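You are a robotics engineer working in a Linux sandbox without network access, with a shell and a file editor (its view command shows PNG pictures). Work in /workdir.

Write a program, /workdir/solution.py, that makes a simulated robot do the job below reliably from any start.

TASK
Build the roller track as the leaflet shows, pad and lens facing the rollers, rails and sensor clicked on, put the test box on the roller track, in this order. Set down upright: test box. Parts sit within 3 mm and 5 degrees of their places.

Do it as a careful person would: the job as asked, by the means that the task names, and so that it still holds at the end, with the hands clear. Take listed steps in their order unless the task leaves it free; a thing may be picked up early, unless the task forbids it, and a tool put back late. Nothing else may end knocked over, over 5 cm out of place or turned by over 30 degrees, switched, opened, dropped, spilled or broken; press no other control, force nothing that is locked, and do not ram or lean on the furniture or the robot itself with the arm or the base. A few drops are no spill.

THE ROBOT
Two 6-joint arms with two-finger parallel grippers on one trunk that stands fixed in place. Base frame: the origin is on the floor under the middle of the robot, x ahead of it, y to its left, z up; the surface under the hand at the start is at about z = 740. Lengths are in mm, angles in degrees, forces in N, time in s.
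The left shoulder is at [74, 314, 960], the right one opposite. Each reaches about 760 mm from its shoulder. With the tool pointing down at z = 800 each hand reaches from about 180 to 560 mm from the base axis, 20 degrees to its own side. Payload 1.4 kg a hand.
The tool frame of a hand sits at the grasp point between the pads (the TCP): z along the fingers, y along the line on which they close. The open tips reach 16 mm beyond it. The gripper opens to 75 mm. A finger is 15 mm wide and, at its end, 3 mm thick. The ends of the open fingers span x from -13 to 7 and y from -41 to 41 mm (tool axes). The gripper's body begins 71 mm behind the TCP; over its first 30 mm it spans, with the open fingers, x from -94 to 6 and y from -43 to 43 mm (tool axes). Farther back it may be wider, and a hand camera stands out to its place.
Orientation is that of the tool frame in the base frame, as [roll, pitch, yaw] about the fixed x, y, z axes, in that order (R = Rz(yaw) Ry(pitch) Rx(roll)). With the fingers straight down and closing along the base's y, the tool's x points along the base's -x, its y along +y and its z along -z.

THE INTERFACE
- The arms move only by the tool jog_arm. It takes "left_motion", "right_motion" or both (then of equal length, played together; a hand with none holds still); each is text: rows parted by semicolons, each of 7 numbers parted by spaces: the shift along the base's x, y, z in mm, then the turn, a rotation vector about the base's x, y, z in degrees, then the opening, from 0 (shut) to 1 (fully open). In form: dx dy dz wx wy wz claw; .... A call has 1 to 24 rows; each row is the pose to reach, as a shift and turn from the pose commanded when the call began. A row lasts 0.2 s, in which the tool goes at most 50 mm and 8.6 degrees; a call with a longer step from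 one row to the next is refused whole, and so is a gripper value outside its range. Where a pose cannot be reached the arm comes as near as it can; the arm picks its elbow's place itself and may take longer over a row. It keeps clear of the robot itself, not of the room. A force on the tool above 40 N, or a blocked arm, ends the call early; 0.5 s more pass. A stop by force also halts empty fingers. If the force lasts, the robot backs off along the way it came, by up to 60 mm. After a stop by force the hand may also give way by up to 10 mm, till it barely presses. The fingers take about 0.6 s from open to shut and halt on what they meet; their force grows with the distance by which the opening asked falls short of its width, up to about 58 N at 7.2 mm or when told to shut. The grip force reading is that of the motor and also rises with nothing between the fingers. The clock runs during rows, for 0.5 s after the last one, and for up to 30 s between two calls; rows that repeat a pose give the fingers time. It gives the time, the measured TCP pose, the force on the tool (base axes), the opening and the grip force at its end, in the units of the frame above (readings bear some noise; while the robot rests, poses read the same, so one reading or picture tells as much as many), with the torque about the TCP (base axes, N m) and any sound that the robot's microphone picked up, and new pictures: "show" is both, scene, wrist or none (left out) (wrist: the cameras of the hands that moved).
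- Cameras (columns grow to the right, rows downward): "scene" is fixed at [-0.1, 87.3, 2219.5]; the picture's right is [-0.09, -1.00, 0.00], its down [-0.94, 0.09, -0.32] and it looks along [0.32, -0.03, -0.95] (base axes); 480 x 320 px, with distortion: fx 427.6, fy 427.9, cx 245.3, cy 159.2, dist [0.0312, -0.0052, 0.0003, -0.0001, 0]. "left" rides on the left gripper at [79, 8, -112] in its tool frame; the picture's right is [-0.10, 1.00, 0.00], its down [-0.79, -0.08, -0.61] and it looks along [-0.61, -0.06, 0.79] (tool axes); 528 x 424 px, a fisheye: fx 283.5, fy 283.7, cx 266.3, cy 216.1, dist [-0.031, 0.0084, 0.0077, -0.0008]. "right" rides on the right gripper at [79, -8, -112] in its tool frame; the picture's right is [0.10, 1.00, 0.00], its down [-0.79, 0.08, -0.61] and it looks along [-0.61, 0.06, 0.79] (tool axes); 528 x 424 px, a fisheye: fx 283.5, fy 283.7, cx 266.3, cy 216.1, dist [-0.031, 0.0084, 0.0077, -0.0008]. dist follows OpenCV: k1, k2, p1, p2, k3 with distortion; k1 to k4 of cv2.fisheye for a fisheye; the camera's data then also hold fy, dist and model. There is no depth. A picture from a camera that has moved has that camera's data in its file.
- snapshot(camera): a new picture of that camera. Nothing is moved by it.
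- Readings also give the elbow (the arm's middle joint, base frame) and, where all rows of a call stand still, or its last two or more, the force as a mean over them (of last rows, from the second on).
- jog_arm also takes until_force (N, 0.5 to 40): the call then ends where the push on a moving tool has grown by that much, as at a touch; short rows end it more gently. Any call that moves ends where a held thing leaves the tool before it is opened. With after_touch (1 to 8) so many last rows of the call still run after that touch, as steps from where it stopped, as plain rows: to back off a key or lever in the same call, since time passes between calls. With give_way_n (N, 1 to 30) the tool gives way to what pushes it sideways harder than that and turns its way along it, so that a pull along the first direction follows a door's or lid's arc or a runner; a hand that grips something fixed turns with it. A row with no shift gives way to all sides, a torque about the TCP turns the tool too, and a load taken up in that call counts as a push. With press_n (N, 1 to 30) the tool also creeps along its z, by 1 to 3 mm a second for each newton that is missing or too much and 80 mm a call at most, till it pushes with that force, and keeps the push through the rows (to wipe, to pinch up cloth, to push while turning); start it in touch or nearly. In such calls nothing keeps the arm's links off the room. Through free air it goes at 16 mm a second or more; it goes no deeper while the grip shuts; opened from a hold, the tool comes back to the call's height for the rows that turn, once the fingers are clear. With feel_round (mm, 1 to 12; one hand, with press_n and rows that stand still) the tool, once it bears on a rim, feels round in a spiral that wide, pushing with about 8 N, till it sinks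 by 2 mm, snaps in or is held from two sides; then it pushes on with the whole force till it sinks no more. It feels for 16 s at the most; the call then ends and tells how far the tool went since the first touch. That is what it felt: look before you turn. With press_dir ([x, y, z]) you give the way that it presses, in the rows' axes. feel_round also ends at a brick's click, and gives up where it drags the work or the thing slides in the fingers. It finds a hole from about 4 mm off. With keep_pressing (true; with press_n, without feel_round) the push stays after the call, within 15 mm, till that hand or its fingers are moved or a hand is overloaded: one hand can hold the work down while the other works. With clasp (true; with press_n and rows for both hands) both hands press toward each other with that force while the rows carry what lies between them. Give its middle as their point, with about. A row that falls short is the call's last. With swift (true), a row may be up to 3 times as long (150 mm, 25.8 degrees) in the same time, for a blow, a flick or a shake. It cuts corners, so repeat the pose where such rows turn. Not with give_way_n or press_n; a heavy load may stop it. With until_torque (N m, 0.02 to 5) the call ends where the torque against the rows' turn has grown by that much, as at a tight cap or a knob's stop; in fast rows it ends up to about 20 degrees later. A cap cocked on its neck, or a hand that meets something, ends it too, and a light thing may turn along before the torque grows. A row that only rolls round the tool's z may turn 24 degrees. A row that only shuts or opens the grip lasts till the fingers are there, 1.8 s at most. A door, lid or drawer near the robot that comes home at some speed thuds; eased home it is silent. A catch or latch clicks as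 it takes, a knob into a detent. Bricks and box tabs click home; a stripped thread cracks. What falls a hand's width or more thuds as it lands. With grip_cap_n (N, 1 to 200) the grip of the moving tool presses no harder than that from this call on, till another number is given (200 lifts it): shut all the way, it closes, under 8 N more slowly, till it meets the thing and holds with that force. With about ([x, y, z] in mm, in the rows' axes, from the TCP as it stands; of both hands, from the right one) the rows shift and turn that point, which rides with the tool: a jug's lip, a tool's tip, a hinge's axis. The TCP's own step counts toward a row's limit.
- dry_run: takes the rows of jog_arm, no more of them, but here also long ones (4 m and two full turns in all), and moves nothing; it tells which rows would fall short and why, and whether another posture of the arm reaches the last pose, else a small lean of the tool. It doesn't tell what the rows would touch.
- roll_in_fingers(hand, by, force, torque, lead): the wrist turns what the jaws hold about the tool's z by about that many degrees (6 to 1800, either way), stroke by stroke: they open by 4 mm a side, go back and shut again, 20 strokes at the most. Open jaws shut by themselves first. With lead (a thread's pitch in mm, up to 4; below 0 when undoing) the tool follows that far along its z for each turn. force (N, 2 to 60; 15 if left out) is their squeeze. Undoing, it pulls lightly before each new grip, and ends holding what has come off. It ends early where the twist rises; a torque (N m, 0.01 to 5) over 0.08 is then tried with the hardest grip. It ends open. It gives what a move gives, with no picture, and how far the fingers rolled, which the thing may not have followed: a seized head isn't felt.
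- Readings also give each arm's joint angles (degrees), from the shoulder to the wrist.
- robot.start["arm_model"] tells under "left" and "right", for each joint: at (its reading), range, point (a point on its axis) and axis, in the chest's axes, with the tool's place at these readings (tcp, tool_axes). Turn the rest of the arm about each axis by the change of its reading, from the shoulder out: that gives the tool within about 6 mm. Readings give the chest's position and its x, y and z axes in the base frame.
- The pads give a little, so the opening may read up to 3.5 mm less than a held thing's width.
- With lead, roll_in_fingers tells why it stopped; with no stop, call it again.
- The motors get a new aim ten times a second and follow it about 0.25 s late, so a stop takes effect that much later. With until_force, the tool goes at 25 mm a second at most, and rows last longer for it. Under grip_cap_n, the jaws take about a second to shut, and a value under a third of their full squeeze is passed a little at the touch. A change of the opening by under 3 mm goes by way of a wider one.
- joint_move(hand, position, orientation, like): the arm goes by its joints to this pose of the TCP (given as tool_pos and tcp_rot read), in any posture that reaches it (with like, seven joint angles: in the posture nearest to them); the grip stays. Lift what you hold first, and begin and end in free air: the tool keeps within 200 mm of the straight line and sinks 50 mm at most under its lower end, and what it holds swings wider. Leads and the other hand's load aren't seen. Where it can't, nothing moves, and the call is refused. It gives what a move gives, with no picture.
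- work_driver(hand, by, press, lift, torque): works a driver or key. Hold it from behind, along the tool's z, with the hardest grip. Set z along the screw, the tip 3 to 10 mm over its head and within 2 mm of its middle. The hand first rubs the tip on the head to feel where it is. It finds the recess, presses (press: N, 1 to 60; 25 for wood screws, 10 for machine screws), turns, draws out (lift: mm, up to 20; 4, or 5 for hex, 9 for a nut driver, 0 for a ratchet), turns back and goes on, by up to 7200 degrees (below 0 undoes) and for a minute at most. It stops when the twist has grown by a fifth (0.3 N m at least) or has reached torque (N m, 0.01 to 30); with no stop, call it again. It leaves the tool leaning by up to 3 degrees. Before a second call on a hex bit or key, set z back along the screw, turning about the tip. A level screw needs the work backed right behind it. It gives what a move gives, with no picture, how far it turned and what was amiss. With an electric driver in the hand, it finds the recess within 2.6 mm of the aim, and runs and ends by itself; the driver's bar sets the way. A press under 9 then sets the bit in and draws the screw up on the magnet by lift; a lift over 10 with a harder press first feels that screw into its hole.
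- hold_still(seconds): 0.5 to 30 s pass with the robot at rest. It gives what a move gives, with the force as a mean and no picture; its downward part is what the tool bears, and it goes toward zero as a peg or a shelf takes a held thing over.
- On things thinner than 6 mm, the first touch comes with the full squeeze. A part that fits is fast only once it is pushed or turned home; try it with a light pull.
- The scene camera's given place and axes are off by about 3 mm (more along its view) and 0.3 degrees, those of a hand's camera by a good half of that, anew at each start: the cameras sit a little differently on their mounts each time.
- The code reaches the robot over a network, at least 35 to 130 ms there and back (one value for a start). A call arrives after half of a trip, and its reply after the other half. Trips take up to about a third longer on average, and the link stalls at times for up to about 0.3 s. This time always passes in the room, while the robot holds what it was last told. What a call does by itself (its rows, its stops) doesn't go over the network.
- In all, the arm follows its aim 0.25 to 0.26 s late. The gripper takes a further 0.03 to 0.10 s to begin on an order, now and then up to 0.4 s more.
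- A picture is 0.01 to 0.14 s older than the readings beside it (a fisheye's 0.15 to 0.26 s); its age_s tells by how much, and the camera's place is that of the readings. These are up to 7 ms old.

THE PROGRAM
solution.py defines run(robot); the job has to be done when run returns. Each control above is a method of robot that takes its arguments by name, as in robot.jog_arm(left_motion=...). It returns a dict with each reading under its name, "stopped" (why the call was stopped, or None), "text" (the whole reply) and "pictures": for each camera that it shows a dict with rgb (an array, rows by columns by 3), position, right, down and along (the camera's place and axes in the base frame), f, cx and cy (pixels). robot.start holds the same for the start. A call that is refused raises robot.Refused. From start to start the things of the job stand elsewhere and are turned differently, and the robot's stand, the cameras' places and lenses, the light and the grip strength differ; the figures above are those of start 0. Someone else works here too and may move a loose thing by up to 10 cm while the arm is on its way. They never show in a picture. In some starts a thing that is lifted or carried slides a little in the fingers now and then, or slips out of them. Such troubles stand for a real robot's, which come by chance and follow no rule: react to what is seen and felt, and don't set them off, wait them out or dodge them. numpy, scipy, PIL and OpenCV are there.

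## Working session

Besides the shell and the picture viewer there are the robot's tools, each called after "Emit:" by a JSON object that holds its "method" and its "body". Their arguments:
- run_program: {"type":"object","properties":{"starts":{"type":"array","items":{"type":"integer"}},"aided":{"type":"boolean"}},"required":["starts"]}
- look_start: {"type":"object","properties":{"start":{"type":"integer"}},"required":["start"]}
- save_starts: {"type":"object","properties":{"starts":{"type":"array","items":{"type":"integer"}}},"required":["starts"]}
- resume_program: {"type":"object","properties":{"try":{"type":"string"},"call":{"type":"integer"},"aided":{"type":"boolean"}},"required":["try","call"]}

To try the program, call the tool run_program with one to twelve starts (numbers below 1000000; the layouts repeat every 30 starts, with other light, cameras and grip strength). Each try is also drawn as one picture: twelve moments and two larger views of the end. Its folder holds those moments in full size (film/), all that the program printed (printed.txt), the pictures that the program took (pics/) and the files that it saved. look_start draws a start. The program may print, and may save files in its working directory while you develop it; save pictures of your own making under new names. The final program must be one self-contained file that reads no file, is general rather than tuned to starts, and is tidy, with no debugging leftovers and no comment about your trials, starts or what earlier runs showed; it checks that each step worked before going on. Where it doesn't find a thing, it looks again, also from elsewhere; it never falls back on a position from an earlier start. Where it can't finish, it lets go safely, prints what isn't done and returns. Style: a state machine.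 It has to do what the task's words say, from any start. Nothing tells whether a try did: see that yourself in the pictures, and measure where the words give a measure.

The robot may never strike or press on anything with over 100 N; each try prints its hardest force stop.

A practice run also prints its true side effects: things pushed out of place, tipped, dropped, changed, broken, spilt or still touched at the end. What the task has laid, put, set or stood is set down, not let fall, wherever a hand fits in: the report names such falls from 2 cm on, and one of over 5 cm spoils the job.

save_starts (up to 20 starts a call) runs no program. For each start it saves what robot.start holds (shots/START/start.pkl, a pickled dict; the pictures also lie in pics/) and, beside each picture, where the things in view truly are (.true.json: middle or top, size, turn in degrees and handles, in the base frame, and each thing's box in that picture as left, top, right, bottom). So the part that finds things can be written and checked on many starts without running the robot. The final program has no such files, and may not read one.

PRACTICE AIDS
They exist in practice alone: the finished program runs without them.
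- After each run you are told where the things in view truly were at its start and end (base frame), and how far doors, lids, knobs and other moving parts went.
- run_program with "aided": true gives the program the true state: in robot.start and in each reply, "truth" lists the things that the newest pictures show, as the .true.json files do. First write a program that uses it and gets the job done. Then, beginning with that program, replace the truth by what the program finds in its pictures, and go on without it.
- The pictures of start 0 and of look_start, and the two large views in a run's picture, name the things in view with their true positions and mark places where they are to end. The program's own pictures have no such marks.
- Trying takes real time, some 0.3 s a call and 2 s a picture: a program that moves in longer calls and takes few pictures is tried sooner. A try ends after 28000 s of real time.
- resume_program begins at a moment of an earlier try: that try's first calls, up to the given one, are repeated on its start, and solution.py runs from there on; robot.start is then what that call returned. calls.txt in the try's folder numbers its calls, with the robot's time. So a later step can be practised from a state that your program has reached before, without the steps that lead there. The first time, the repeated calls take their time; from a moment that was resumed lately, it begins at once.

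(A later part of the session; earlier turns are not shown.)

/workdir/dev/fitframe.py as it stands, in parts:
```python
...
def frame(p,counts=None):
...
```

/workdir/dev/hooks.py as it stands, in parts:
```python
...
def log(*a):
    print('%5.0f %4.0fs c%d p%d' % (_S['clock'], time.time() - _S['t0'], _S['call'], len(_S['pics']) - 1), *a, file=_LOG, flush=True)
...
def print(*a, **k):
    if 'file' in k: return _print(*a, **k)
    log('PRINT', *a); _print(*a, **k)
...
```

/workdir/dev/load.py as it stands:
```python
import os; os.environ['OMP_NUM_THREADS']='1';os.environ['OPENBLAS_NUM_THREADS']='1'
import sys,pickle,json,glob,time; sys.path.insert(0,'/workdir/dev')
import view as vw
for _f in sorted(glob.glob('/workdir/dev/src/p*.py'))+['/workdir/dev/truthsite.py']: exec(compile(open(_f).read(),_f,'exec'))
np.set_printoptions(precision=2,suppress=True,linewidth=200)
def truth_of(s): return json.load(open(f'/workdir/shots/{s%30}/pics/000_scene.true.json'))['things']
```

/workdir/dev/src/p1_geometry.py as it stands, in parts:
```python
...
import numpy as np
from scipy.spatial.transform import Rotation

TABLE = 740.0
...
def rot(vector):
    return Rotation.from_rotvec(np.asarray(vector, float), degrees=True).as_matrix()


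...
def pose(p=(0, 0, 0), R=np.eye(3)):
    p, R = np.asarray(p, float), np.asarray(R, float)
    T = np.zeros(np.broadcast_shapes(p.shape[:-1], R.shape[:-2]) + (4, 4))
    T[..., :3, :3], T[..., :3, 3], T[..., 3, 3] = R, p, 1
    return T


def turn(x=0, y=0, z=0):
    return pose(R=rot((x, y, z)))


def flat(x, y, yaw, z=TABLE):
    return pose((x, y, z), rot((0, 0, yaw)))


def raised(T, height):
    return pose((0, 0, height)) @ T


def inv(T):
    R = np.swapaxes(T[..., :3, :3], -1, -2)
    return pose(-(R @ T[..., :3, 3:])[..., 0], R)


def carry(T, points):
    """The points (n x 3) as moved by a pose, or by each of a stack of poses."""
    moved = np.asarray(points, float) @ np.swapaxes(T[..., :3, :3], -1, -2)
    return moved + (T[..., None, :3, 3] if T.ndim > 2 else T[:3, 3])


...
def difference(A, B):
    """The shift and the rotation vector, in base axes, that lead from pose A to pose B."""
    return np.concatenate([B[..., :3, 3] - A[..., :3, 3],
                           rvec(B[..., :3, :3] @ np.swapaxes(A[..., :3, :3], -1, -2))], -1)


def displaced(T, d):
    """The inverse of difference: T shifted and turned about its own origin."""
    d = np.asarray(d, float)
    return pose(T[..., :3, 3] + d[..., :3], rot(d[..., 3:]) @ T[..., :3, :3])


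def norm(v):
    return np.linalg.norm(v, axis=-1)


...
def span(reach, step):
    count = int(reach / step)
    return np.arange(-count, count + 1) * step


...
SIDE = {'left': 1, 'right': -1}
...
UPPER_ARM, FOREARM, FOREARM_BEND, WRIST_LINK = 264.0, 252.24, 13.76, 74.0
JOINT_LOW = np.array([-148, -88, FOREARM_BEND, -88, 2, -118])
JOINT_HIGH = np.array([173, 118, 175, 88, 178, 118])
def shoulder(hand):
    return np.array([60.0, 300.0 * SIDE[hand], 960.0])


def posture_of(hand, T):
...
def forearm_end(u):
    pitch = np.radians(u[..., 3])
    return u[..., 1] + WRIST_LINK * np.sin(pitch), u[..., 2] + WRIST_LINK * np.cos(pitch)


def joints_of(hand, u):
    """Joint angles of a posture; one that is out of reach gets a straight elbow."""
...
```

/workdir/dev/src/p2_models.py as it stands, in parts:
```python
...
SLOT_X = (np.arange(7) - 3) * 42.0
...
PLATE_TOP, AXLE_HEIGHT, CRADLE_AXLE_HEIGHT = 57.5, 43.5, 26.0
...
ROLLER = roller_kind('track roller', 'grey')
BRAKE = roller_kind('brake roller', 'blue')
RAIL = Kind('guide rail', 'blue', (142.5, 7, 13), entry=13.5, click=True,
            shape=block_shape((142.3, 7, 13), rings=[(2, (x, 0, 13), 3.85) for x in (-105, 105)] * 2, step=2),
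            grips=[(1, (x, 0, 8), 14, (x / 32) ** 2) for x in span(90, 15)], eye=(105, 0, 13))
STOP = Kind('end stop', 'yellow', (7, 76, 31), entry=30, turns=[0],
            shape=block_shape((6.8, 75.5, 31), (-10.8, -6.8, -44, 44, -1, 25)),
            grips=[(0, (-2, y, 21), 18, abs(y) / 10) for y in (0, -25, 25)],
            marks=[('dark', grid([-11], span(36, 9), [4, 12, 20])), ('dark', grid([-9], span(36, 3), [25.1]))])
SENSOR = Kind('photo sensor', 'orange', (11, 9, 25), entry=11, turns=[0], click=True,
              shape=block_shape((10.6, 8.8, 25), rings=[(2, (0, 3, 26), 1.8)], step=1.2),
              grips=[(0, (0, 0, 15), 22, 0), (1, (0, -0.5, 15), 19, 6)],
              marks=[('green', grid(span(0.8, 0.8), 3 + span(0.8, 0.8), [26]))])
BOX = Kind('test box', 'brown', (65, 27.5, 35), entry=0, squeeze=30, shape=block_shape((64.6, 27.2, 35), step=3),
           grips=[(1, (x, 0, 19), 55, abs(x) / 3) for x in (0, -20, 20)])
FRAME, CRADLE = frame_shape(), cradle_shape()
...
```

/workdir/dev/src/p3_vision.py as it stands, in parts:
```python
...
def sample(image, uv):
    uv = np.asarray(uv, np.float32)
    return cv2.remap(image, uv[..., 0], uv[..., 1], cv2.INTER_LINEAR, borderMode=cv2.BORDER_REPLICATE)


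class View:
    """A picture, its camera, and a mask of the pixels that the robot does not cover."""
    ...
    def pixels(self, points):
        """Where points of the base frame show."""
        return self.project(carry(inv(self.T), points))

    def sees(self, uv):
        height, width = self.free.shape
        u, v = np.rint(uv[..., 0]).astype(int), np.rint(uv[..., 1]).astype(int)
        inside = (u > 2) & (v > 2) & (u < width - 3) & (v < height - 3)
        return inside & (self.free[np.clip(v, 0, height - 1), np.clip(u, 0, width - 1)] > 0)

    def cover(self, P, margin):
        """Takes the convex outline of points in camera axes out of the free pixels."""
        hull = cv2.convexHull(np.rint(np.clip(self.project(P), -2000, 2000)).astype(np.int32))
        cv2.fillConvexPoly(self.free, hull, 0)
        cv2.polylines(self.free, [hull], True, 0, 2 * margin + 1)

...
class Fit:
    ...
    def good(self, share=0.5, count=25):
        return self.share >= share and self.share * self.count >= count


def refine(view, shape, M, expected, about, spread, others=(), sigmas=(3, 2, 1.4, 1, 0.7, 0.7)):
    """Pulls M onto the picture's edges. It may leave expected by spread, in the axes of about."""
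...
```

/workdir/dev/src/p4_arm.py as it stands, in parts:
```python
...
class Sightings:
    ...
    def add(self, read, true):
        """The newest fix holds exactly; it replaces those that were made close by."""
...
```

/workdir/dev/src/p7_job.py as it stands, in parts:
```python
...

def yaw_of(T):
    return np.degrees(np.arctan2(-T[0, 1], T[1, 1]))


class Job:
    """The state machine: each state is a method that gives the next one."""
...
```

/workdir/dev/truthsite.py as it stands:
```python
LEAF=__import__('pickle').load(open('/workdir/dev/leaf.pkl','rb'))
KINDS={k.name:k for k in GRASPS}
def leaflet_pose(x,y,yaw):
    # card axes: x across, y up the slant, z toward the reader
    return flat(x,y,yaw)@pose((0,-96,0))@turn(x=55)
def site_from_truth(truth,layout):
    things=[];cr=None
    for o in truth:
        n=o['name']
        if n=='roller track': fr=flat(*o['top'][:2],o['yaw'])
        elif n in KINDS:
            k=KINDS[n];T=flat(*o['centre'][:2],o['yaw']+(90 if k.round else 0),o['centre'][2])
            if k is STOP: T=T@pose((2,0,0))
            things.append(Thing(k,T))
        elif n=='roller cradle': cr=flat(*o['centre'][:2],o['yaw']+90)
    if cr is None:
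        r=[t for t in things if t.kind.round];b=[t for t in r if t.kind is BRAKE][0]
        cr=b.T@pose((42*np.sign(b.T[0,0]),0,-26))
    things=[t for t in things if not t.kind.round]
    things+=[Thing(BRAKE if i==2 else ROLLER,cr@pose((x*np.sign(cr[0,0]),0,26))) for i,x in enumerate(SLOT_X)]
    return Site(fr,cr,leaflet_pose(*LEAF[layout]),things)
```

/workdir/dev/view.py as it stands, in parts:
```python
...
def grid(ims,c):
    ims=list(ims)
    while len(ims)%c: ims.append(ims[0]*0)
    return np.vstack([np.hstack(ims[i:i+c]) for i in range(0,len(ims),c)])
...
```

View /tmp/a.png

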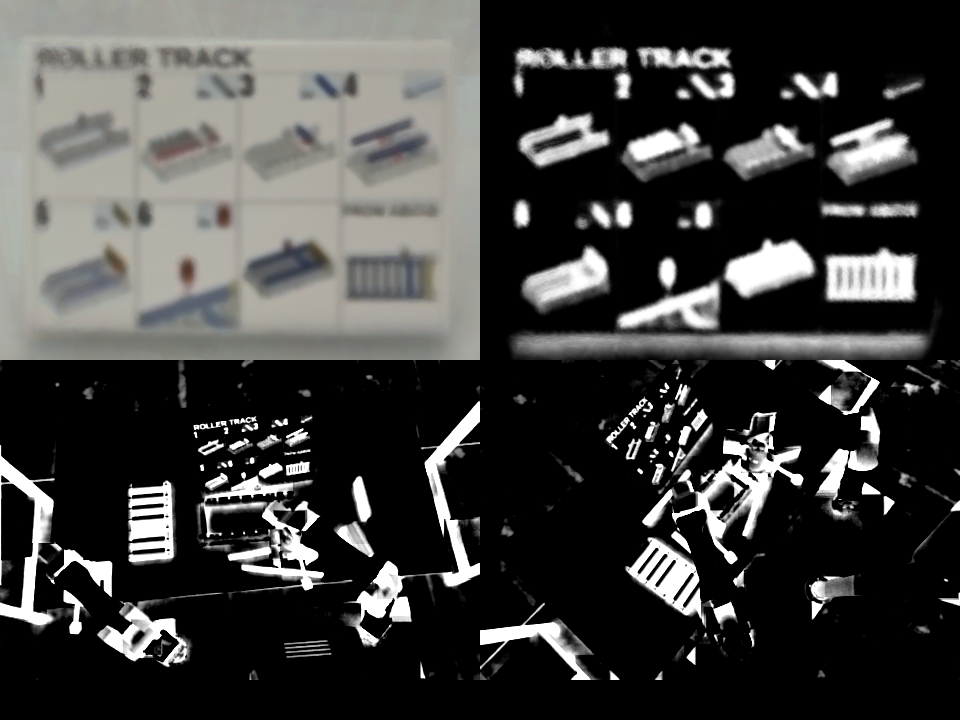

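```bash
cd /workdir/dev; cat > src/p6_survey.py <<'E'


# ---------------------------------------------------------------------------------------------
# Finding things anywhere on the table. A pattern is a list of layers (heights, weighted points):
# the points are laid over a map of the picture, as it would fall on planes at those heights.
# ---------------------------------------------------------------------------------------------

WORK_AREA = ((500, 0), (480, 850))
HUES = {'blue': (116, 40, 0.25), 'yellow': (-80, 14, 0.42), 'orange': (-34, 14, 0.36), 'brown': (-52, 19, 0.14),
        'green': (-140, 40, 0.2)}     # hue, its spread and the least saturation, all against the table's grey


def ramp(value, middle, width):
    return np.clip(0.5 + (value - middle) / width, 0, 1)


def colour_maps(view):
    """For each colour that matters, how surely each pixel has it."""
    uv = view.pixels(grid(range(200, 700, 10), span(500, 10), [TABLE]))
    table = sample(view.smooth, uv[view.sees(uv)][None])[0]
    grey = np.median(table[table.sum(1) >= np.percentile(table.sum(1), 35)], 0)
    level = np.log((view.smooth + 4) / (grey + 4))
    red, blue = level[..., 0] - level[..., 1], level[..., 2] - level[..., 1]
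    hue, saturation = np.degrees(np.arctan2(blue, red)), np.hypot(red, blue)
    maps = {name: ramp(-np.abs(hue - middle), -spread, 8) * ramp(saturation, least, least / 2)
            for name, (middle, spread, least) in HUES.items()}
    maps['brown'] *= 1 - maps['orange'] * ramp(saturation, 0.55, 0.1)
    maps['dark'] = ramp(-level.max(2), 0.85, 0.3)
    maps['grey'] = ramp(-saturation, -0.2, 0.1) * (1 - maps['dark'])
    weakest, square = view.smooth.min(2), np.ones((21, 21))
    maps['ink'] = ramp(1 - weakest / np.maximum(cv2.morphologyEx(weakest, cv2.MORPH_CLOSE, square), 1), 0.22, 0.25)
    maps['bright'] = ramp(weakest / np.maximum(cv2.morphologyEx(weakest, cv2.MORPH_OPEN, square[:7, :7]), 1), 1.15, 0.3)
    return maps


def weighted(points, total):
    return np.c_[points, np.full(len(points), total / len(points))]


def patch(x0, x1, y0, y1, step=1.5):
    return grid(np.arange(x0 + step / 2, x1, step), np.arange(y0 + step / 2, y1, step))


def block_pattern(half, rim=9):
    """A block shows its colour all over its footprint, at every height, and not around it."""
    x, y, z = half
    around = patch(-x - rim, x + rim, -y - rim, y + rim)
    around = around[(np.abs(around) > (x + 1, y + 1)).any(1)]
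    return [((2, 2 * z - 1), np.vstack([weighted(patch(-x, x, -y, y), 1), weighted(around, -0.6)]))]


def bars(x0, x1, ys, total, width=10):
    return weighted(np.vstack([patch(x0, x1, y - width / 2, y + width / 2) for y in ys]), total)


def leaflet_pattern():
    """The title and the eight drawings are inked, the rows between them are blank."""
    drawings = [a + offset for a in (-155, -52, 52, 155) for offset in span(28, 4)]
    gaps, row = [a + offset for a in (-103, 0, 103) for offset in span(4, 2)], span(200, 4)
    rows = [(272, row[row < 8], 0.2), (272, row[row > 30], -0.2), (290, row, -0.1), (218, row, -0.15),
            (180, drawings, 0.4), (138, row, -0.2), (102, row[row > -45], -0.15), (50, drawings, 0.4), (75, gaps, -0.1)]
    slant = np.radians(LEAFLET_SLANT)
    return [([b * np.sin(slant)], weighted(grid(a, [b * np.cos(slant)]), total)) for b, a, total in rows]


LEAFLET_SLANT = 55.0
FRAME_PATTERN = [([PLATE_TOP], np.vstack([bars(-156, 187, (-67, 67), 1), bars(-156, 187, (-48, 48), -0.5),
                                          bars(-186, -162, (-67, 67), -0.15), bars(193, 217, (-67, 67), -0.15)])),
                 ([17], weighted(np.vstack([patch(x - 7, x + 7, -50, 50) for x in (-143, 135)]), 0.3))]
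CRADLE_PATTERN = [([8, 28], np.vstack([bars(-145, 145, (-69, 69), 1, 14), bars(-145, 145, (-95, 95), -0.6),
                                       bars(-170, -150, (-69, 69), -0.2), bars(150, 170, (-69, 69), -0.2)]))]


def match_pattern(view, image, pattern, yaws, area=WORK_AREA, cell=3.0, count=1):
    """The best few places of a pattern as (score, pose on the table)."""
    size = max(norm(points[:, :2]).max() for _, points in pattern)
    xs, ys = (middle + span(reach + size, cell) for middle, reach in zip(*area))
    cells = grid(xs, ys, [TABLE]).reshape(len(xs), len(ys), 3)
    scores = np.zeros((len(yaws), len(xs), len(ys)), np.float32)
    for heights, points in pattern:
        planes = [view.pixels(cells + (0, 0, height)) for height in heights]
        layer = np.mean([sample(image, uv) * view.sees(uv) for uv in planes], 0).astype(np.float32)
        for score, yaw in zip(scores, yaws):
            index = np.rint(points[:, :2] @ rot((0, 0, yaw))[:2, :2].T / cell).astype(int)
            low = np.minimum(index.min(0), 0)
            kernel = np.zeros(np.maximum(index.max(0), 0) - low + 1, np.float32)
            np.add.at(kernel, tuple((index - low).T), points[:, 2])
            score += cv2.filter2D(layer, -1, kernel, anchor=(int(-low[1]), int(-low[0])), borderType=cv2.BORDER_CONSTANT)
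    scores[:, (np.abs(cells[..., :2] - area[0]) > area[1]).any(2)] = -1
    found = []
    for _ in range(count):
        k, i, j = np.unravel_index(scores.argmax(), scores.shape)
        found.append((float(scores[k, i, j]), flat(xs[i], ys[j], yaws[k])))
        scores[:, np.hypot(cells[..., 0] - xs[i], cells[..., 1] - ys[j]) < 15] = -1
    return found


def levelled(T, like):
    """T with the height and the tilt of another pose."""
    return displaced(like, difference(like, T) * [1, 1, 0, 0, 0, 1])


def fit_on_table(view, shape, candidates):
    """Of some rough poses of a big shape, the one whose edges fit best, and that fit."""
    results = []
    for T in candidates:
        expected = inv(view.T) @ T
        fit = refine(view, shape, expected, expected, expected, (8, 8, 0.5, 0.1, 0.1, 3), sigmas=(2, 1.4, 1, 0.7, 0.7))
        results.append((levelled(view.T @ fit.M, T), fit))
    return max(results, key=lambda result: result[1].share)


def cover_block(view, T, low, high):
    view.cover(carry(inv(view.T) @ T, grid(*zip(low, high))), 1)


def find_frame(view, maps):
    rough = [T for _, T in match_pattern(view, maps['bright'], FRAME_PATTERN, range(0, 360, 4), ((480, 0), (250, 400)), count=3)]
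    T, fit = fit_on_table(view, FRAME, rough + [T @ flat(31, 0, 180, 0) for T in rough])
    return T if fit.good(0.4, 200) else None


def find_leaflet(view, maps):
    (score, T), = match_pattern(view, maps['ink'], leaflet_pattern(), range(-140, -39, 4), ((650, 0), (300, 500)), 4.0)
    return T @ turn(x=LEAFLET_SLANT) if score > 0.25 else None


def find_cradle(view, maps, area=WORK_AREA):
    (score, T), = match_pattern(view, maps['brown'], CRADLE_PATTERN, range(-90, 90, 3), area, 4.0)
    return T if score > 0.3 else None


def roller_at(view, maps, T):
    """The kind of roller that lies at a pose; None for none."""
    uv = view.pixels(carry(T, grid([-5, 0, 5], span(45, 5), [11])))[None]
    blue, brown = (sample(maps[colour], uv).mean() for colour in ('blue', 'brown'))
    return BRAKE if blue > 0.5 else ROLLER if brown < 0.4 else None


def find_blocks(view, maps, kind, count, area=WORK_AREA):
    """Up to count upright parts of a kind, as (score, pose); each is taken out of the view as it is found."""
    found, step = [], int(np.clip(300 / kind.half.max(), 2, 15))
    for _ in range(count):
        pattern, image = block_pattern(kind.half), maps[kind.colour]
        (_, T), = match_pattern(view, image, pattern, range(0, 180, 2 * step), area, 4.0)
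        (score, T), = match_pattern(view, image, pattern, yaw_of(T) + span(2 * step, step / 2), (T[:2, 3], (20, 20)), 2.0)
        if score < 0.4:
            break
        found.append((score, raised(T, kind.half[2])))
        cover_block(view, found[-1][1], -kind.half, kind.half)
    return found


def yaw_of(T):
    return np.degrees(np.arctan2(-T[0, 1], T[1, 1]))
E
cat > tsurvey.py <<'E'
from load import *
def pics():
    if sys.argv[1]=='start':
        for s in range(30): yield s,pickle.load(open(f'/workdir/shots/{s}/start.pkl','rb'))['pictures']['scene']
    else:
        for f in sorted(glob.glob('/workdir/runs/*/pics.pkl')):
            if f.split('/')[3]>=sys.argv[1]: yield int(f.split('start')[1].split('/')[0]),pickle.load(open(f,'rb'))[0]['pic']
def err(T,true,sym=180):
    if T is None: return 'None'
    d=difference(true,T); a=(yaw_of(T)-yaw_of(true)+sym/2)%sym-sym/2
    return '%.0f/%.0f'%(norm(d[:2]),a)
for s,p in pics():
    t0=time.time(); v=View(p); m=colour_maps(v); site=site_from_truth(truth_of(s),s%30)
    F=find_frame(v,m); L=find_leaflet(v,m); out=['F',err(F,site.frame,360),'L',err(L,site.leaflet,360)]
    if L is not None: cover_block(v,L,(-212,0,0),(212,297,0))
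    C=find_cradle(v,m); out+=['C',err(C,site.cradle)]
    if C is not None:
        out.append(''.join({None:'-',ROLLER:'r',BRAKE:'B'}[roller_at(v,m,C@pose((x,0,26)))] for x in SLOT_X))
        cover_block(v,C,(-145,-78,0),(145,78,38))
    for k,n in((STOP,1),(RAIL,2),(BOX,1),(SENSOR,1)):
        out.append(k.name.split()[1])
        for sc,T in find_blocks(v,m,k,n):
            t=min([t for t in site.things if t.kind is k],key=lambda t:norm(t.T[:3,3]-T[:3,3])); out.append('%.2f:'%sc+err(T,t.T))
    print(s,'%.0fs'%(time.time()-t0),*out,flush=True)
E
python3 - <<'E'
import re
s=open('/workdir/dev/src/p7_job.py').read()
s=s.replace('''def yaw_of(T):
    return np.degrees(np.arctan2(-T[0, 1], T[1, 1]))


''','')
open('/workdir/dev/src/p7_job.py','w').write(s)
E
python3 tsurvey.py 009
```

```text
24 12s F 7/-0 L 13/1 C 7/2 rrBrrrr stop 0.71:7/0 rail 0.90:7/0 0.66:9/0 box 0.79:9/0 sensor 0.70:9/15
12 12s F 5/0 L 7/1 C 4/0 rrBrrrr stop 0.69:6/-2 rail 0.68:4/0 0.67:7/0 box 0.71:8/0 sensor 0.69:7/0
3 12s F 4/-0 L 4/2 C 1/-1 rrBrrrr stop 0.68:3/-0 rail 0.90:8/0 0.68:6/0 box 0.87:4/1 sensor 0.79:4/-3
8 12s F 5/0 L 1/1 C 7/2 rrBrrrr stop 0.64:5/0 rail 0.85:6/0 0.85:6/-1 box 0.76:5/0 sensor 0.69:5/8
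12 12s F 5/0 L 7/1 C 4/0 rrBrrrr stop 0.69:6/-2 rail 0.68:4/0 0.67:7/0 box 0.71:8/0 sensor 0.69:7/0
20 12s F 7/-0 L 7/-1 C 4/1 rrBrrrr stop 0.70:6/0 rail 0.92:7/0 0.92:6/0 box 0.83:5/0 sensor 0.84:6/0
22 12s F 4/0 L 8/1 C 1/-1 rrBrrrr stop 0.69:6/0 rail 0.86:2/0 0.79:3/1 box 0.70:3/-1 sensor 0.65:6/-19
28 12s F 3/0 L 4/4 C 1/1 rrBrrrr stop 0.70:3/-1 rail 0.84:3/0 0.69:4/1 box 0.70:2/0 sensor 0.75:4/-8
3 11s F 4/-0 L 4/2 C 1/-1 rrBrrrr stop 0.68:3/-0 rail 0.89:8/0 0.68:6/0 box 0.87:4/1 sensor 0.79:4/-3
8 11s F 5/0 L 1/1 C 7/2 rrBrrrr stop 0.64:5/0 rail 0.85:6/0 0.85:6/-1 box 0.76:5/0 sensor 0.69:5/8
```

```bash
cd /workdir/dev; python3 -m cProfile -s tottime tsurvey.py 011_start8 2>&1 | head -20; nproc; python3 -c "import cv2; print(cv2.__version__, cv2.getNumThreads())"
```

```text
8 12s F 5/0 L 1/1 C 7/2 rrBrrrr stop 0.64:5/0 rail 0.85:6/0 0.85:6/-1 box 0.76:5/0 sensor 0.69:5/8
         1110899 function calls (1096198 primitive calls) in 14.472 seconds

   Ordered by: internal time

   ncalls  tottime  percall  cumtime  percall filename:lineno(function)
      670    8.310    0.012    8.310    0.012 {filter2D}
     8469    0.850    0.000    0.850    0.000 {method 'reduce' of 'numpy.ufunc' objects}
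       13    0.635    0.049   10.562    0.812 p6_survey.py:74(match_pattern)
      138    0.501    0.004    0.610    0.004 p3_vision.py:28(project)
      670    0.407    0.001    0.407    0.001 {method 'at' of 'numpy.ufunc' objects}
       30    0.211    0.007    0.630    0.021 p2_models.py:72(hides)
    11237    0.198    0.000    0.293    0.000 function_base.py:26(linspace)
     1122    0.184    0.000    0.882    0.001 p2_models.py:231(gripper_balls)
     1679    0.179    0.000    0.191    0.000 p1_geometry.py:54(carry)
    64/61    0.124    0.002    0.132    0.002 {built-in method _imp.create_dynamic}
     9088    0.122    0.000    0.122    0.000 {built-in method numpy.array}
    33660    0.112    0.000    0.288    0.000 p2_models.py:235(<genexpr>)
      138    0.093    0.001    0.093    0.001 {remap}
       94    0.090    0.001    0.128    0.001 p3_vision.py:45(sees)
2
4.12.0 2
```

```bash
cd /workdir/dev; python3 - <<'E'
p='/workdir/dev/src/p6_survey.py'
s=open(p).read()
a=s.index('def match_pattern'); b=s.index('def levelled')
s=s[:a]+'''def pattern_scores(view, image, pattern, yaws, area, cell):
    """The pattern's score at every yaw and every cell of an area (middle, reach), and the cells."""
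    border = int(max(norm(points[:, :2]).max() for _, points in pattern) / cell) + 1
    xs, ys = (middle + span(reach + border * cell, cell) for middle, reach in zip(*area))
    cells = grid(xs, ys, [TABLE]).reshape(len(xs), len(ys), 3)
    size = fft.next_fast_len(len(xs), True), fft.next_fast_len(len(ys), True)
    spectra = np.zeros((len(yaws), size[0], size[1] // 2 + 1), np.complex64)
    for heights, points in pattern:
        planes = [view.pixels(cells + (0, 0, height)) for height in heights]
        layer = fft.rfft2(np.mean([sample(image, uv) * view.sees(uv) for uv in planes], 0, np.float32), size)
        for spectrum, yaw in zip(spectra, yaws):
            index = np.rint(-points[:, :2] @ rot((0, 0, yaw))[:2, :2].T / cell).astype(int)
            kernel = np.bincount(np.ravel_multi_index(index.T, size, 'wrap'), points[:, 2], size[0] * size[1])
            spectrum += layer * fft.rfft2(kernel.reshape(size).astype(np.float32))
    inner = np.s_[border:len(xs) - border, border:len(ys) - border]
    return fft.irfft2(spectra, size)[(..., *inner)], cells[inner]


def match_pattern(view, image, pattern, yaws, area, count=1):
    """The best few places of a pattern as (score, pose on the table)."""
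    scores, cells = pattern_scores(view, image, pattern, yaws, area, 5.0)
    found = []
    for _ in range(count):
        k, i, j = np.unravel_index(scores.argmax(), scores.shape)
        scores[:, norm(cells - cells[i, j]) < 15] = -1
        close = yaws[k] + (yaws[1] - yaws[0]) * span(1, 0.25)
        fine, places = pattern_scores(view, image, pattern, close, (cells[i, j, :2], (12, 12)), 2.0)
        k, i, j = np.unravel_index(fine.argmax(), fine.shape)
        found.append((float(fine.max()), flat(*places[i, j, :2], close[k])))
    return sorted(found, key=lambda result: -result[0])


'''+s[b:]
s=s.replace("range(-140, -39, 4), ((650, 0), (300, 500)), 4.0)","range(-135, -44, 6), ((650, 0), (300, 500)))").replace("range(-90, 90, 3), area, 4.0)","range(-90, 90, 4), area)")
s=s.replace('''    found, step = [], int(np.clip(300 / kind.half.max(), 2, 15))
    for _ in range(count):
        pattern, image = block_pattern(kind.half), maps[kind.colour]
        (_, T), = match_pattern(view, image, pattern, range(0, 180, 2 * step), area, 4.0)
        (score, T), = match_pattern(view, image, pattern, yaw_of(T) + span(2 * step, step / 2), (T[:2, 3], (20, 20)), 2.0)
''','''    found, yaws = [], range(0, 180, int(min(600 / kind.half.max(), 30)))
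    for _ in range(count):
        (score, T), = match_pattern(view, maps[kind.colour], block_pattern(kind.half), yaws, area)
''')
open(p,'w').write(s)
p='/workdir/dev/src/p1_geometry.py'
s=open(p).read().replace("from scipy.spatial","from scipy import fft\nfrom scipy.spatial")
open(p,'w').write(s)
E
python3 tsurvey.py start
```

```text
0 3s F 6/0 L 5/1 C 10/0 rrBrrrr stop 0.67:6/1 rail 0.77:6/0 0.66:864/38 box 0.57:19/15 sensor
1 3s F 6/-0 L 6/1 C 7/0 rrBrrrr stop 0.68:8/1 rail 0.88:6/0 0.65:44/0 box 0.85:8/-0 sensor
2 3s F 6/0 L 4/2 C 5/0 rrBrrrr stop 0.67:6/0 rail 0.72:4/0 0.65:12/0 box 0.64:9/10 sensor 0.68:6/23
3 3s F 4/-0 L 2/-0 C 2/-1 rrrrrrr stop 0.68:3/-0 rail 0.69:5/0 box 0.88:3/-1 sensor 0.78:3/-3
4 3s F 131/-2 L 8/2 C 7/0 rrBrrrr stop 0.40:50/2 rail 0.66:4/-1 0.64:6/-1 box 0.62:3/-0 sensor 0.68:4/42
5 3s F 163/177 L 8/-0 C 6/-1 rrBrrrr stop 0.69:9/-0 rail 0.71:8/0 0.57:19/-1 box 0.72:7/0 sensor 0.70:9/27
6 4s F 6/0 L 5/-0 C 13/0 rrBrrrr stop rail 0.78:3/0 0.56:64/0 box 0.73:5/1 sensor 0.67:6/-60
7 3s F 7/0 L 5/2 C 8/0 rrBrrrr stop 0.82:7/-0 rail 0.64:28/0 0.44:13/0 box 0.72:7/1 sensor 0.73:8/-18
8 3s F 8/180 L 9/2 C 8/0 rrrrrrr stop rail 0.84:6/0 0.85:6/0 box 0.76:5/1 sensor 0.70:6/8
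9 3s F 149/-2 L 9/2 C 6/0 rrBrrrr stop 0.59:19/1 rail 0.81:6/0 0.84:6/0 box 0.69:5/2 sensor
10 3s F 1/-0 L 5/1 C 4/-1 rrBrrrr stop 0.62:2/-0 rail 0.57:16/-1 0.52:49/0 box 0.71:2/1 sensor 0.70:2/5
11 4s F 5/-0 L 9/-2 C 40/1 rrrrrrr stop 0.66:7/0 rail 0.87:6/0 0.62:20/0 box 0.73:5/-1 sensor 0.72:5/7
12 3s F 5/0 L 11/4 C 1/1 rrBrrrr stop 0.68:6/-0 rail 0.69:5/0 0.60:6/-1 box 0.45:16/-20 sensor 0.69:5/0
13 3s F 11/0 L 5/1 C 9/0 rrBrrrr stop 0.69:10/1 rail 0.86:13/0 0.60:946/-36 box 0.69:9/0 sensor 0.70:10/46
14 3s F 5/-0 L 10/2 C 6/-1 rrBrrrr stop 0.68:2/-0 rail 0.90:9/0 0.46:99/4 box 0.74:4/-2 sensor 0.68:4/-21
15 4s F 4/-0 L 6/-0 C 7/0 rrBrrrr stop 0.50:8/-8 rail 0.50:55/0 box 0.80:3/1 sensor 0.76:3/4
16 4s F 8/-0 L 9/1 C 8/0 rrBrrrr stop 0.70:7/0 rail 0.83:7/0 0.81:8/0 box 0.71:9/2 sensor 0.75:10/8
17 4s F 5/0 L 4/1 C 57/-90 rrBrrrr stop 0.79:9/-0 rail 0.88:3/0 0.67:841/-47 box 0.60:19/18 sensor 0.53:12/-11
18 3s F 4/0 L 7/2 C 3/0 rrBrrrr stop rail 0.83:3/0 0.70:13/0 box sensor 0.57:2/11
19 3s F 2/0 L 9/-2 C 6/0 rrBrrrr stop 0.67:4/0 rail 0.74:17/0 0.46:101/0 box 0.76:1/0 sensor 0.72:5/-36
20 3s F 7/-0 L 5/1 C 3/0 rrBrrrr stop 0.69:8/1 rail 0.77:39/0 0.51:31/-1 box 0.84:5/1 sensor 0.84:7/0
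21 3s F 5/0 L 11/1 C 3/0 rrBrrrr stop 0.74:7/-0 rail 0.79:5/0 0.66:9/0 box 0.74:5/-1 sensor 0.71:5/36
22 3s F 5/-0 L 6/-0 C 1/0 rrBrrrr stop 0.69:6/0 rail 0.58:39/1 0.51:2/0 box 0.71:4/-0 sensor 0.65:7/-13
23 3s F 6/1 L 7/1 C 5/0 rrBrrrr stop rail 0.81:5/0 0.64:695/-48 box 0.44:30/30 sensor
24 3s F 7/-0 L 11/-2 C 8/1 rrBrrrr stop 0.71:8/0 rail 0.76:28/0 box 0.78:8/0 sensor 0.74:9/15
25 3s F 13/-0 L 8/2 C 13/0 rrBrrrr stop 0.67:12/0 rail 0.79:11/0 0.65:927/39 box 0.71:13/1 sensor 0.72:14/38
26 3s F 1/-0 L 9/1 C 7/0 rrBrrrr stop 0.69:2/-1 rail 0.49:35/0 box 0.87:2/-1 sensor 0.71:1/-10
27 4s F 8/-0 L 9/1 C 6/0 rrBrrrr stop 0.77:8/0 rail 0.44:74/-1 0.48:10/0 box 0.74:12/-2 sensor 0.81:8/-12
28 3s F 3/0 L 8/1 C 2/0 rrBrrrr stop rail 0.84:3/0 box 0.70:3/0 sensor 0.77:4/-8
29 3s F 129/180 L 4/2 C 9/0 rrBrrrr stop 0.56:7/1 rail 0.85:8/0 0.85:5/0 box sensor 0.77:7/6
```

```bash
cd /workdir/dev; cat > m.py <<'E'
from load import *
R={}
for s in range(30):
    site=site_from_truth(truth_of(s),s)
    for t in site.things: R.setdefault(t.kind.name,[]).append([*t.T[:2,3],norm(t.T[:2,3]-site.frame[:2,3]),min(norm(t.T[:2,3]-shoulder(h)[:2]) for h in SIDE)])
for k,a in R.items(): print(k,np.min(a,0),np.max(a,0))
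for s in (0,13,17,23,25):
    v=View(pickle.load(open(f'/workdir/shots/{s}/start.pkl','rb'))['pictures']['scene']); m=colour_maps(v)
    site=site_from_truth(truth_of(s),s);cover_block(v,site.leaflet,(-212,0,0),(212,297,0))
    print(s,site.frame[:2,3],[(round(a,2),T[:2,3]) for a,T in find_blocks(v,m,RAIL,3)])
E
python3 m.py; (time python3 tplan.py) 2>&1 | grep -v Warn
```

```text
end stop [ 260.01 -540.     19.72  201.13] [753.03  44.52 443.31 699.41]
guide rail [ 179.   -432.    118.    200.47] [622.   148.   390.36 610.32]
photo sensor [ 205.  -494.     5.   173.9] [671.   114.   427.99 645.96]
test box [ 245.   -521.    229.96  200.  ] [ 580.   -155.    476.08  538.78]
track roller [204.08  94.34 137.65 155.7 ] [666.77 481.2  427.37 623.27]
brake roller [288.03 153.33 280.12 233.4 ] [500.41 465.85 366.82 470.6 ]
0 [505.  59.] [(0.77, array([300., -67.])), (0.66, array([ 772., -790.])), (0.67, array([715., 836.]))]
13 [505. -41.] [(0.86, array([328., -70.])), (0.6, array([765., 755.])), (0.44, array([405., -43.]))]
17 [505. -41.] [(0.88, array([303.,  91.])), (0.67, array([792., 777.])), (0.49, array([370., -30.]))]
23 [455. -41.] [(0.81, array([ 317., -146.])), (0.64, array([670., 755.])), (0.53, array([ 260., -862.]))]
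25 [505.  59.] [(0.79, array([288.,  55.])), (0.65, array([ 772., -743.])), (0.67, array([350., 115.]))]
0 13 7s raiL35(45/45) raiL1(8/8) stoR2(15/15) senR>58(8/8) senR25(45/45) boxR31(45/45)
1 12 1s brkL14(23/24) raiR9(23/23) raiR10(8/8) stoR8(23/23) senR8(23/23) boxR3(15/15)
  total += move.settle(limit - total - sum(later.bound() for later in moves[k + 1:]))
2 12 11s FAIL:guide rail raiL2(8/8) FAIL:end stop FAIL:photo sensor boxL43(53/53)
3 12 1s raiR3(8/8) raiL4(0/0) stoR2(15/15) senR19(0/0) boxR2(8/8)
4 14 4s senR>35(0/0) raiR7(8/8) raiR10(15/15) stoR>35(8/8) stoR0(0/0) senR2(15/15) boxR0(8/8)
5 13 3s raiR6(15/15) raiR0(0/0) stoR>36(8/8) stoR2(0/0) senR16(38/38) boxR2(8/8)
6 13 2s stoR>38(0/0) raiR6(15/15) raiR0(0/0) stoR4(7/8) senR18(30/30) boxR2(8/8)
7 15 7s senL>58(8/7) rolL14(24/8) raiL28(23/23) raiL0(0/0) stoR>40(15/15) stoR5(15/15) senL23(37/38) boxR>37(0/0) boxL4(8/8)
8 12 1s brkL14(23/24) raiR9(23/23) raiR0(0/0) stoR0(0/0) senR7(23/23) boxR3(15/15)
9 12 2s raiL3(15/15) raiL50(15/15) stoR3(0/0) senR22(23/23) boxR2(15/15)
10 13 6s raiL30(23/23) raiL0(0/0) stoR5(15/15) FAIL:photo sensor boxR>38(0/0) boxL4(8/8)
11 14 6s stoL>48(30/30) raiL44(30/30) raiL2(8/8) stoR3(8/8) senR>51(8/8) senR19(38/38) boxR17(38/38)
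12 12 1s raiR4(7/8) raiR0(0/0) stoR0(0/0) senR29(45/45) boxR1(8/8)
13 13 4s brkL24(38/38) raiR32(30/30) raiR1(8/8) stoR24(38/38) senR>64(23/23) senR16(38/38) boxR11(30/30)
14 13 3s raiL12(23/23) raiL1(0/0) stoR2(15/15) senR>54(23/23) senR10(30/30) boxR6(23/23)
15 14 5s stoL>41(8/8) raiL37(30/30) raiL2(8/8) stoR1(8/8) senR>56(15/15) senR19(38/38) boxR17(38/38)
16 13 6s raiR40(30/30) raiL2(8/8) stoR>36(0/0) stoR4(8/8) FAIL:photo sensor boxR17(37/38)
17 14 5s senR>55(8/8) rolL>44(17/15) brkL22(38/38) raiR33(30/30) raiR1(8/8) stoR0(8/8) senR16(38/38) boxR11(30/30)
18 13 3s senR>43(0/0) brkL14(23/24) raiR9(23/23) raiR0(0/0) stoR6(8/8) senR7(23/23) boxR6(23/23)
19 12 2s raiL46(53/53) raiL2(8/8) stoR1(8/8) senR20(38/38) boxR23(38/38)
20 13 4s raiL7(23/23) raiL1(0/0) stoR>33(0/0) stoR0(8/8) senR42(30/30) boxR11(30/30)
21 14 6s senL>57(8/8) raiL30(23/23) raiL0(0/0) stoR5(15/15) senL23(38/38) boxR>43(23/23) boxL4(8/8)
22 13 3s raiR4(8/8) raiR0(0/0) stoR0(0/0) senR>49(23/23) senR4(15/15) boxR1(8/8)
23 14 5s brkL14(22/24) raiR9(23/23) FAIL:guide rail stoR>34(8/8) stoR1(0/0) senR>39(0/0) senR7(23/23) boxR3(15/15)
24 12 3s raiR4(8/8) raiR21(15/15) stoR0(0/0) senR30(0/0) boxR0(8/8)
25 13 4s senR>74(30/30) raiL31(30/30) raiL1(8/8) stoR2(15/15) senR25(45/45) boxR25(45/45)
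26 13 3s senR>49(8/8) brkL14(23/24) raiR9(23/23) raiR1(0/0) stoR0(0/0) senR7(23/23) boxR7(15/15)
27 13 3s brkL14(23/24) raiR9(23/23) raiR0(0/0) stoR0(0/0) senR>44(0/0) senR7(23/23) boxR3(15/15)
28 14 4s senL>51(7/8) raiL7(23/23) raiR2(8/8) stoR>32(0/0) stoR0(8/8) senR16(38/38) boxR11(30/30)
29 13 5s raiL1(8/8) FAIL:guide rail stoR0(8/8) senR>85(15/15) senL7(23/23) boxR13(30/30)

real	2m1.012s
user	1m59.826s
sys	0m0.887s
```

```bash
cd /workdir/dev; cat > m.py <<'E'
from load import *
print({s:tuple(site_from_truth(truth_of(s),s).frame[:2,3].astype(int)) for s in range(30)})
def reach(hand,T):
    u=posture_of(hand,T); r,h=forearm_end(u); q=joints_of(hand,u)
    rm=np.minimum(q-JOINT_LOW,JOINT_HIGH-q); rm[...,2]=99
    return np.where(rm.min(-1)>0,UPPER_ARM+FOREARM-np.hypot(r-20,h),-999)
def best(kind,T,axis,offs,roll):
    out=[]
    for hand in SIDE:
        b=(-999,)
        for off in offs:
          for sg in(1,-1):
            for lean in span(75,5):
              for ro in {roll,-roll}:
                c=np.eye(3)[axis]; y=sg*c; z=rot(lean*c)@(0,0,-1)
                G=pose(off,rot(ro*np.eye(3)[1-axis])@np.c_[np.cross(y,z),y,z])
                b=max(b,(round(float(min(reach(hand,T@G),reach(hand,raised(T@G,20))))),off,lean,sg))
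        out.append(b)
    return out
for s in (2,10,16,23,29):
    site=site_from_truth(truth_of(s),s); print('layout',s)
    for t in site.things:
        if not t.kind.round: print('   ',t.kind.name,t.T[:2,3],round(yaw_of(t.T)))
    if s==2:
      for roll in(0,5,10,20): print(' far rail',roll,best(RAIL,site.frame@pose((0,67,71)),1,[(x,0,8) for x in span(135,45)],roll))
      st=[t for t in site.things if t.kind is STOP][0]
      for roll in(0,10,20): print(' stop pick',roll,best(STOP,st.T,0,[(0,x,21) for x in span(66,33)],roll))
    if s in(2,10,16):
      se=[t for t in site.things if t.kind is SENSOR][0]
      for ax in(0,1):
        print(' sensor pick',ax,best(SENSOR,se.T,ax,[(0,0,15)],0)); print(' sensor put',ax,best(SENSOR,site.frame@pose((63,100,83)),ax,[(0,0,15)],0))
    if s in(23,29):
      for t in site.things:
        if t.kind is RAIL: print(' rail pick',best(RAIL,t.T,1,[(x,0,8) for x in span(135,45)],0))
E
python3 m.py
```

```text
{0: (np.int64(505), np.int64(59)), 1: (np.int64(455), np.int64(-41)), 2: (np.int64(555), np.int64(109)), 3: (np.int64(405), np.int64(-41)), 4: (np.int64(405), np.int64(-91)), 5: (np.int64(455), np.int64(-91)), 6: (np.int64(455), np.int64(-91)), 7: (np.int64(505), np.int64(109)), 8: (np.int64(455), np.int64(-41)), 9: (np.int64(405), np.int64(9)), 10: (np.int64(505), np.int64(109)), 11: (np.int64(505), np.int64(9)), 12: (np.int64(455), np.int64(-141)), 13: (np.int64(505), np.int64(-41)), 14: (np.int64(455), np.int64(9)), 15: (np.int64(505), np.int64(9)), 16: (np.int64(505), np.int64(9)), 17: (np.int64(505), np.int64(-41)), 18: (np.int64(455), np.int64(-41)), 19: (np.int64(505), np.int64(9)), 20: (np.int64(455), np.int64(59)), 21: (np.int64(505), np.int64(109)), 22: (np.int64(455), np.int64(-141)), 23: (np.int64(455), np.int64(-41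)), 24: (np.int64(405), np.int64(-91)), 25: (np.int64(505), np.int64(59)), 26: (np.int64(455), np.int64(-41)), 27: (np.int64(455), np.int64(-41)), 28: (np.int64(455), np.int64(59)), 29: (np.int64(405), np.int64(109))}
layout 2
    end stop [ 753.03 -205.75] -119
    guide rail [347.  89.] -95
    guide rail [437. 109.] -89
    photo sensor [ 548. -211.] 97
    test box [ 416. -203.] -104
 far rail 0 [(7, (np.int64(90), 0, 8), np.int64(-75), 1), (7, (np.int64(135), 0, 8), np.int64(75), -1)]
 far rail 5 [(17, (np.int64(90), 0, 8), np.int64(-75), 1), (17, (np.int64(135), 0, 8), np.int64(75), -1)]
 far rail 10 [(27, (np.int64(90), 0, 8), np.int64(-75), 1), (28, (np.int64(135), 0, 8), np.int64(75), -1)]
 far rail 20 [(49, (np.int64(45), 0, 8), np.int64(-75), 1), (47, (np.int64(135), 0, 8), np.int64(75), -1)]
 stop pick 0 [(-41, (0, np.int64(-66), 21), np.int64(75), -1), (59, (0, np.int64(-66), 21), np.int64(75), -1)]
 stop pick 10 [(-39, (0, np.int64(-66), 21), np.int64(75), -1), (71, (0, np.int64(-66), 21), np.int64(75), -1)]
 stop pick 20 [(-37, (0, np.int64(-66), 21), np.int64(75), -1), (81, (0, np.int64(-66), 21), np.int64(75), -1)]
 sensor pick 0 [(-33, (0, 0, 15), np.int64(-75), 1), (250, (0, 0, 15), np.int64(-75), 1)]
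 sensor put 0 [(94, (0, 0, 15), np.int64(75), -1), (42, (0, 0, 15), np.int64(75), -1)]
 sensor pick 1 [(7, (0, 0, 15), np.int64(75), -1), (34, (0, 0, 15), np.int64(5), -1)]
 sensor put 1 [(-30, (0, 0, 15), np.int64(-75), 1), (-35, (0, 0, 15), np.int64(75), -1)]
layout 10
    end stop [ 464.92 -183.45] 16
    guide rail [305. -14.] -92
    guide rail [369.  80.] -92
    photo sensor [650.  37.] 175
    test box [ 473. -366.] 163
 sensor pick 0 [(-52, (0, 0, 15), np.int64(75), -1), (-12, (0, 0, 15), np.int64(-75), 1)]
 sensor put 0 [(136, (0, 0, 15), np.int64(75), -1), (80, (0, 0, 15), np.int64(75), -1)]
 sensor pick 1 [(94, (0, 0, 15), np.int64(75), -1), (37, (0, 0, 15), np.int64(75), -1)]
 sensor put 1 [(22, (0, 0, 15), np.int64(-75), 1), (14, (0, 0, 15), np.int64(75), -1)]
layout 16
    end stop [ 415.97 -353.25] 61
    guide rail [282. -75.] -91
    guide rail [353.   1.] -79
    photo sensor [645. -38.] 148
    test box [ 484. -220.] 16
 sensor pick 0 [(-144, (0, 0, 15), np.int64(5), -1), (77, (0, 0, 15), np.int64(-75), 1)]
 sensor put 0 [(75, (0, 0, 15), np.int64(75), -1), (141, (0, 0, 15), np.int64(75), -1)]
 sensor pick 1 [(75, (0, 0, 15), np.int64(75), -1), (22, (0, 0, 15), np.int64(75), -1)]
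 sensor put 1 [(12, (0, 0, 15), np.int64(-75), 1), (21, (0, 0, 15), np.int64(75), -1)]
layout 23
    end stop [ 539.8  -366.12] 26
    guide rail [ 322. -147.] -71
    guide rail [622.  62.] -87
    photo sensor [ 253. -336.] -66
    test box [ 374. -398.] 56
 rail pick [(332, (np.int64(-135), 0, 8), np.int64(-65), 1), (267, (np.int64(-135), 0, 8), np.int64(75), -1)]
 rail pick [(18, (np.int64(0), 0, 8), np.int64(-75), 1), (-15, (np.int64(45), 0, 8), np.int64(75), -1)]
layout 29
    end stop [ 454.   -152.14] -4
    guide rail [179. 125.] -91
    guide rail [248. 113.] -75
    photo sensor [ 209. -151.] 66
    test box [ 314. -155.] 23
 rail pick [(444, (np.int64(0), 0, 8), np.int64(-65), 1), (389, (np.int64(135), 0, 8), np.int64(60), -1)]
 rail pick [(433, (np.int64(-45), 0, 8), np.int64(-65), 1), (281, (np.int64(135), 0, 8), np.int64(75), -1)]
```

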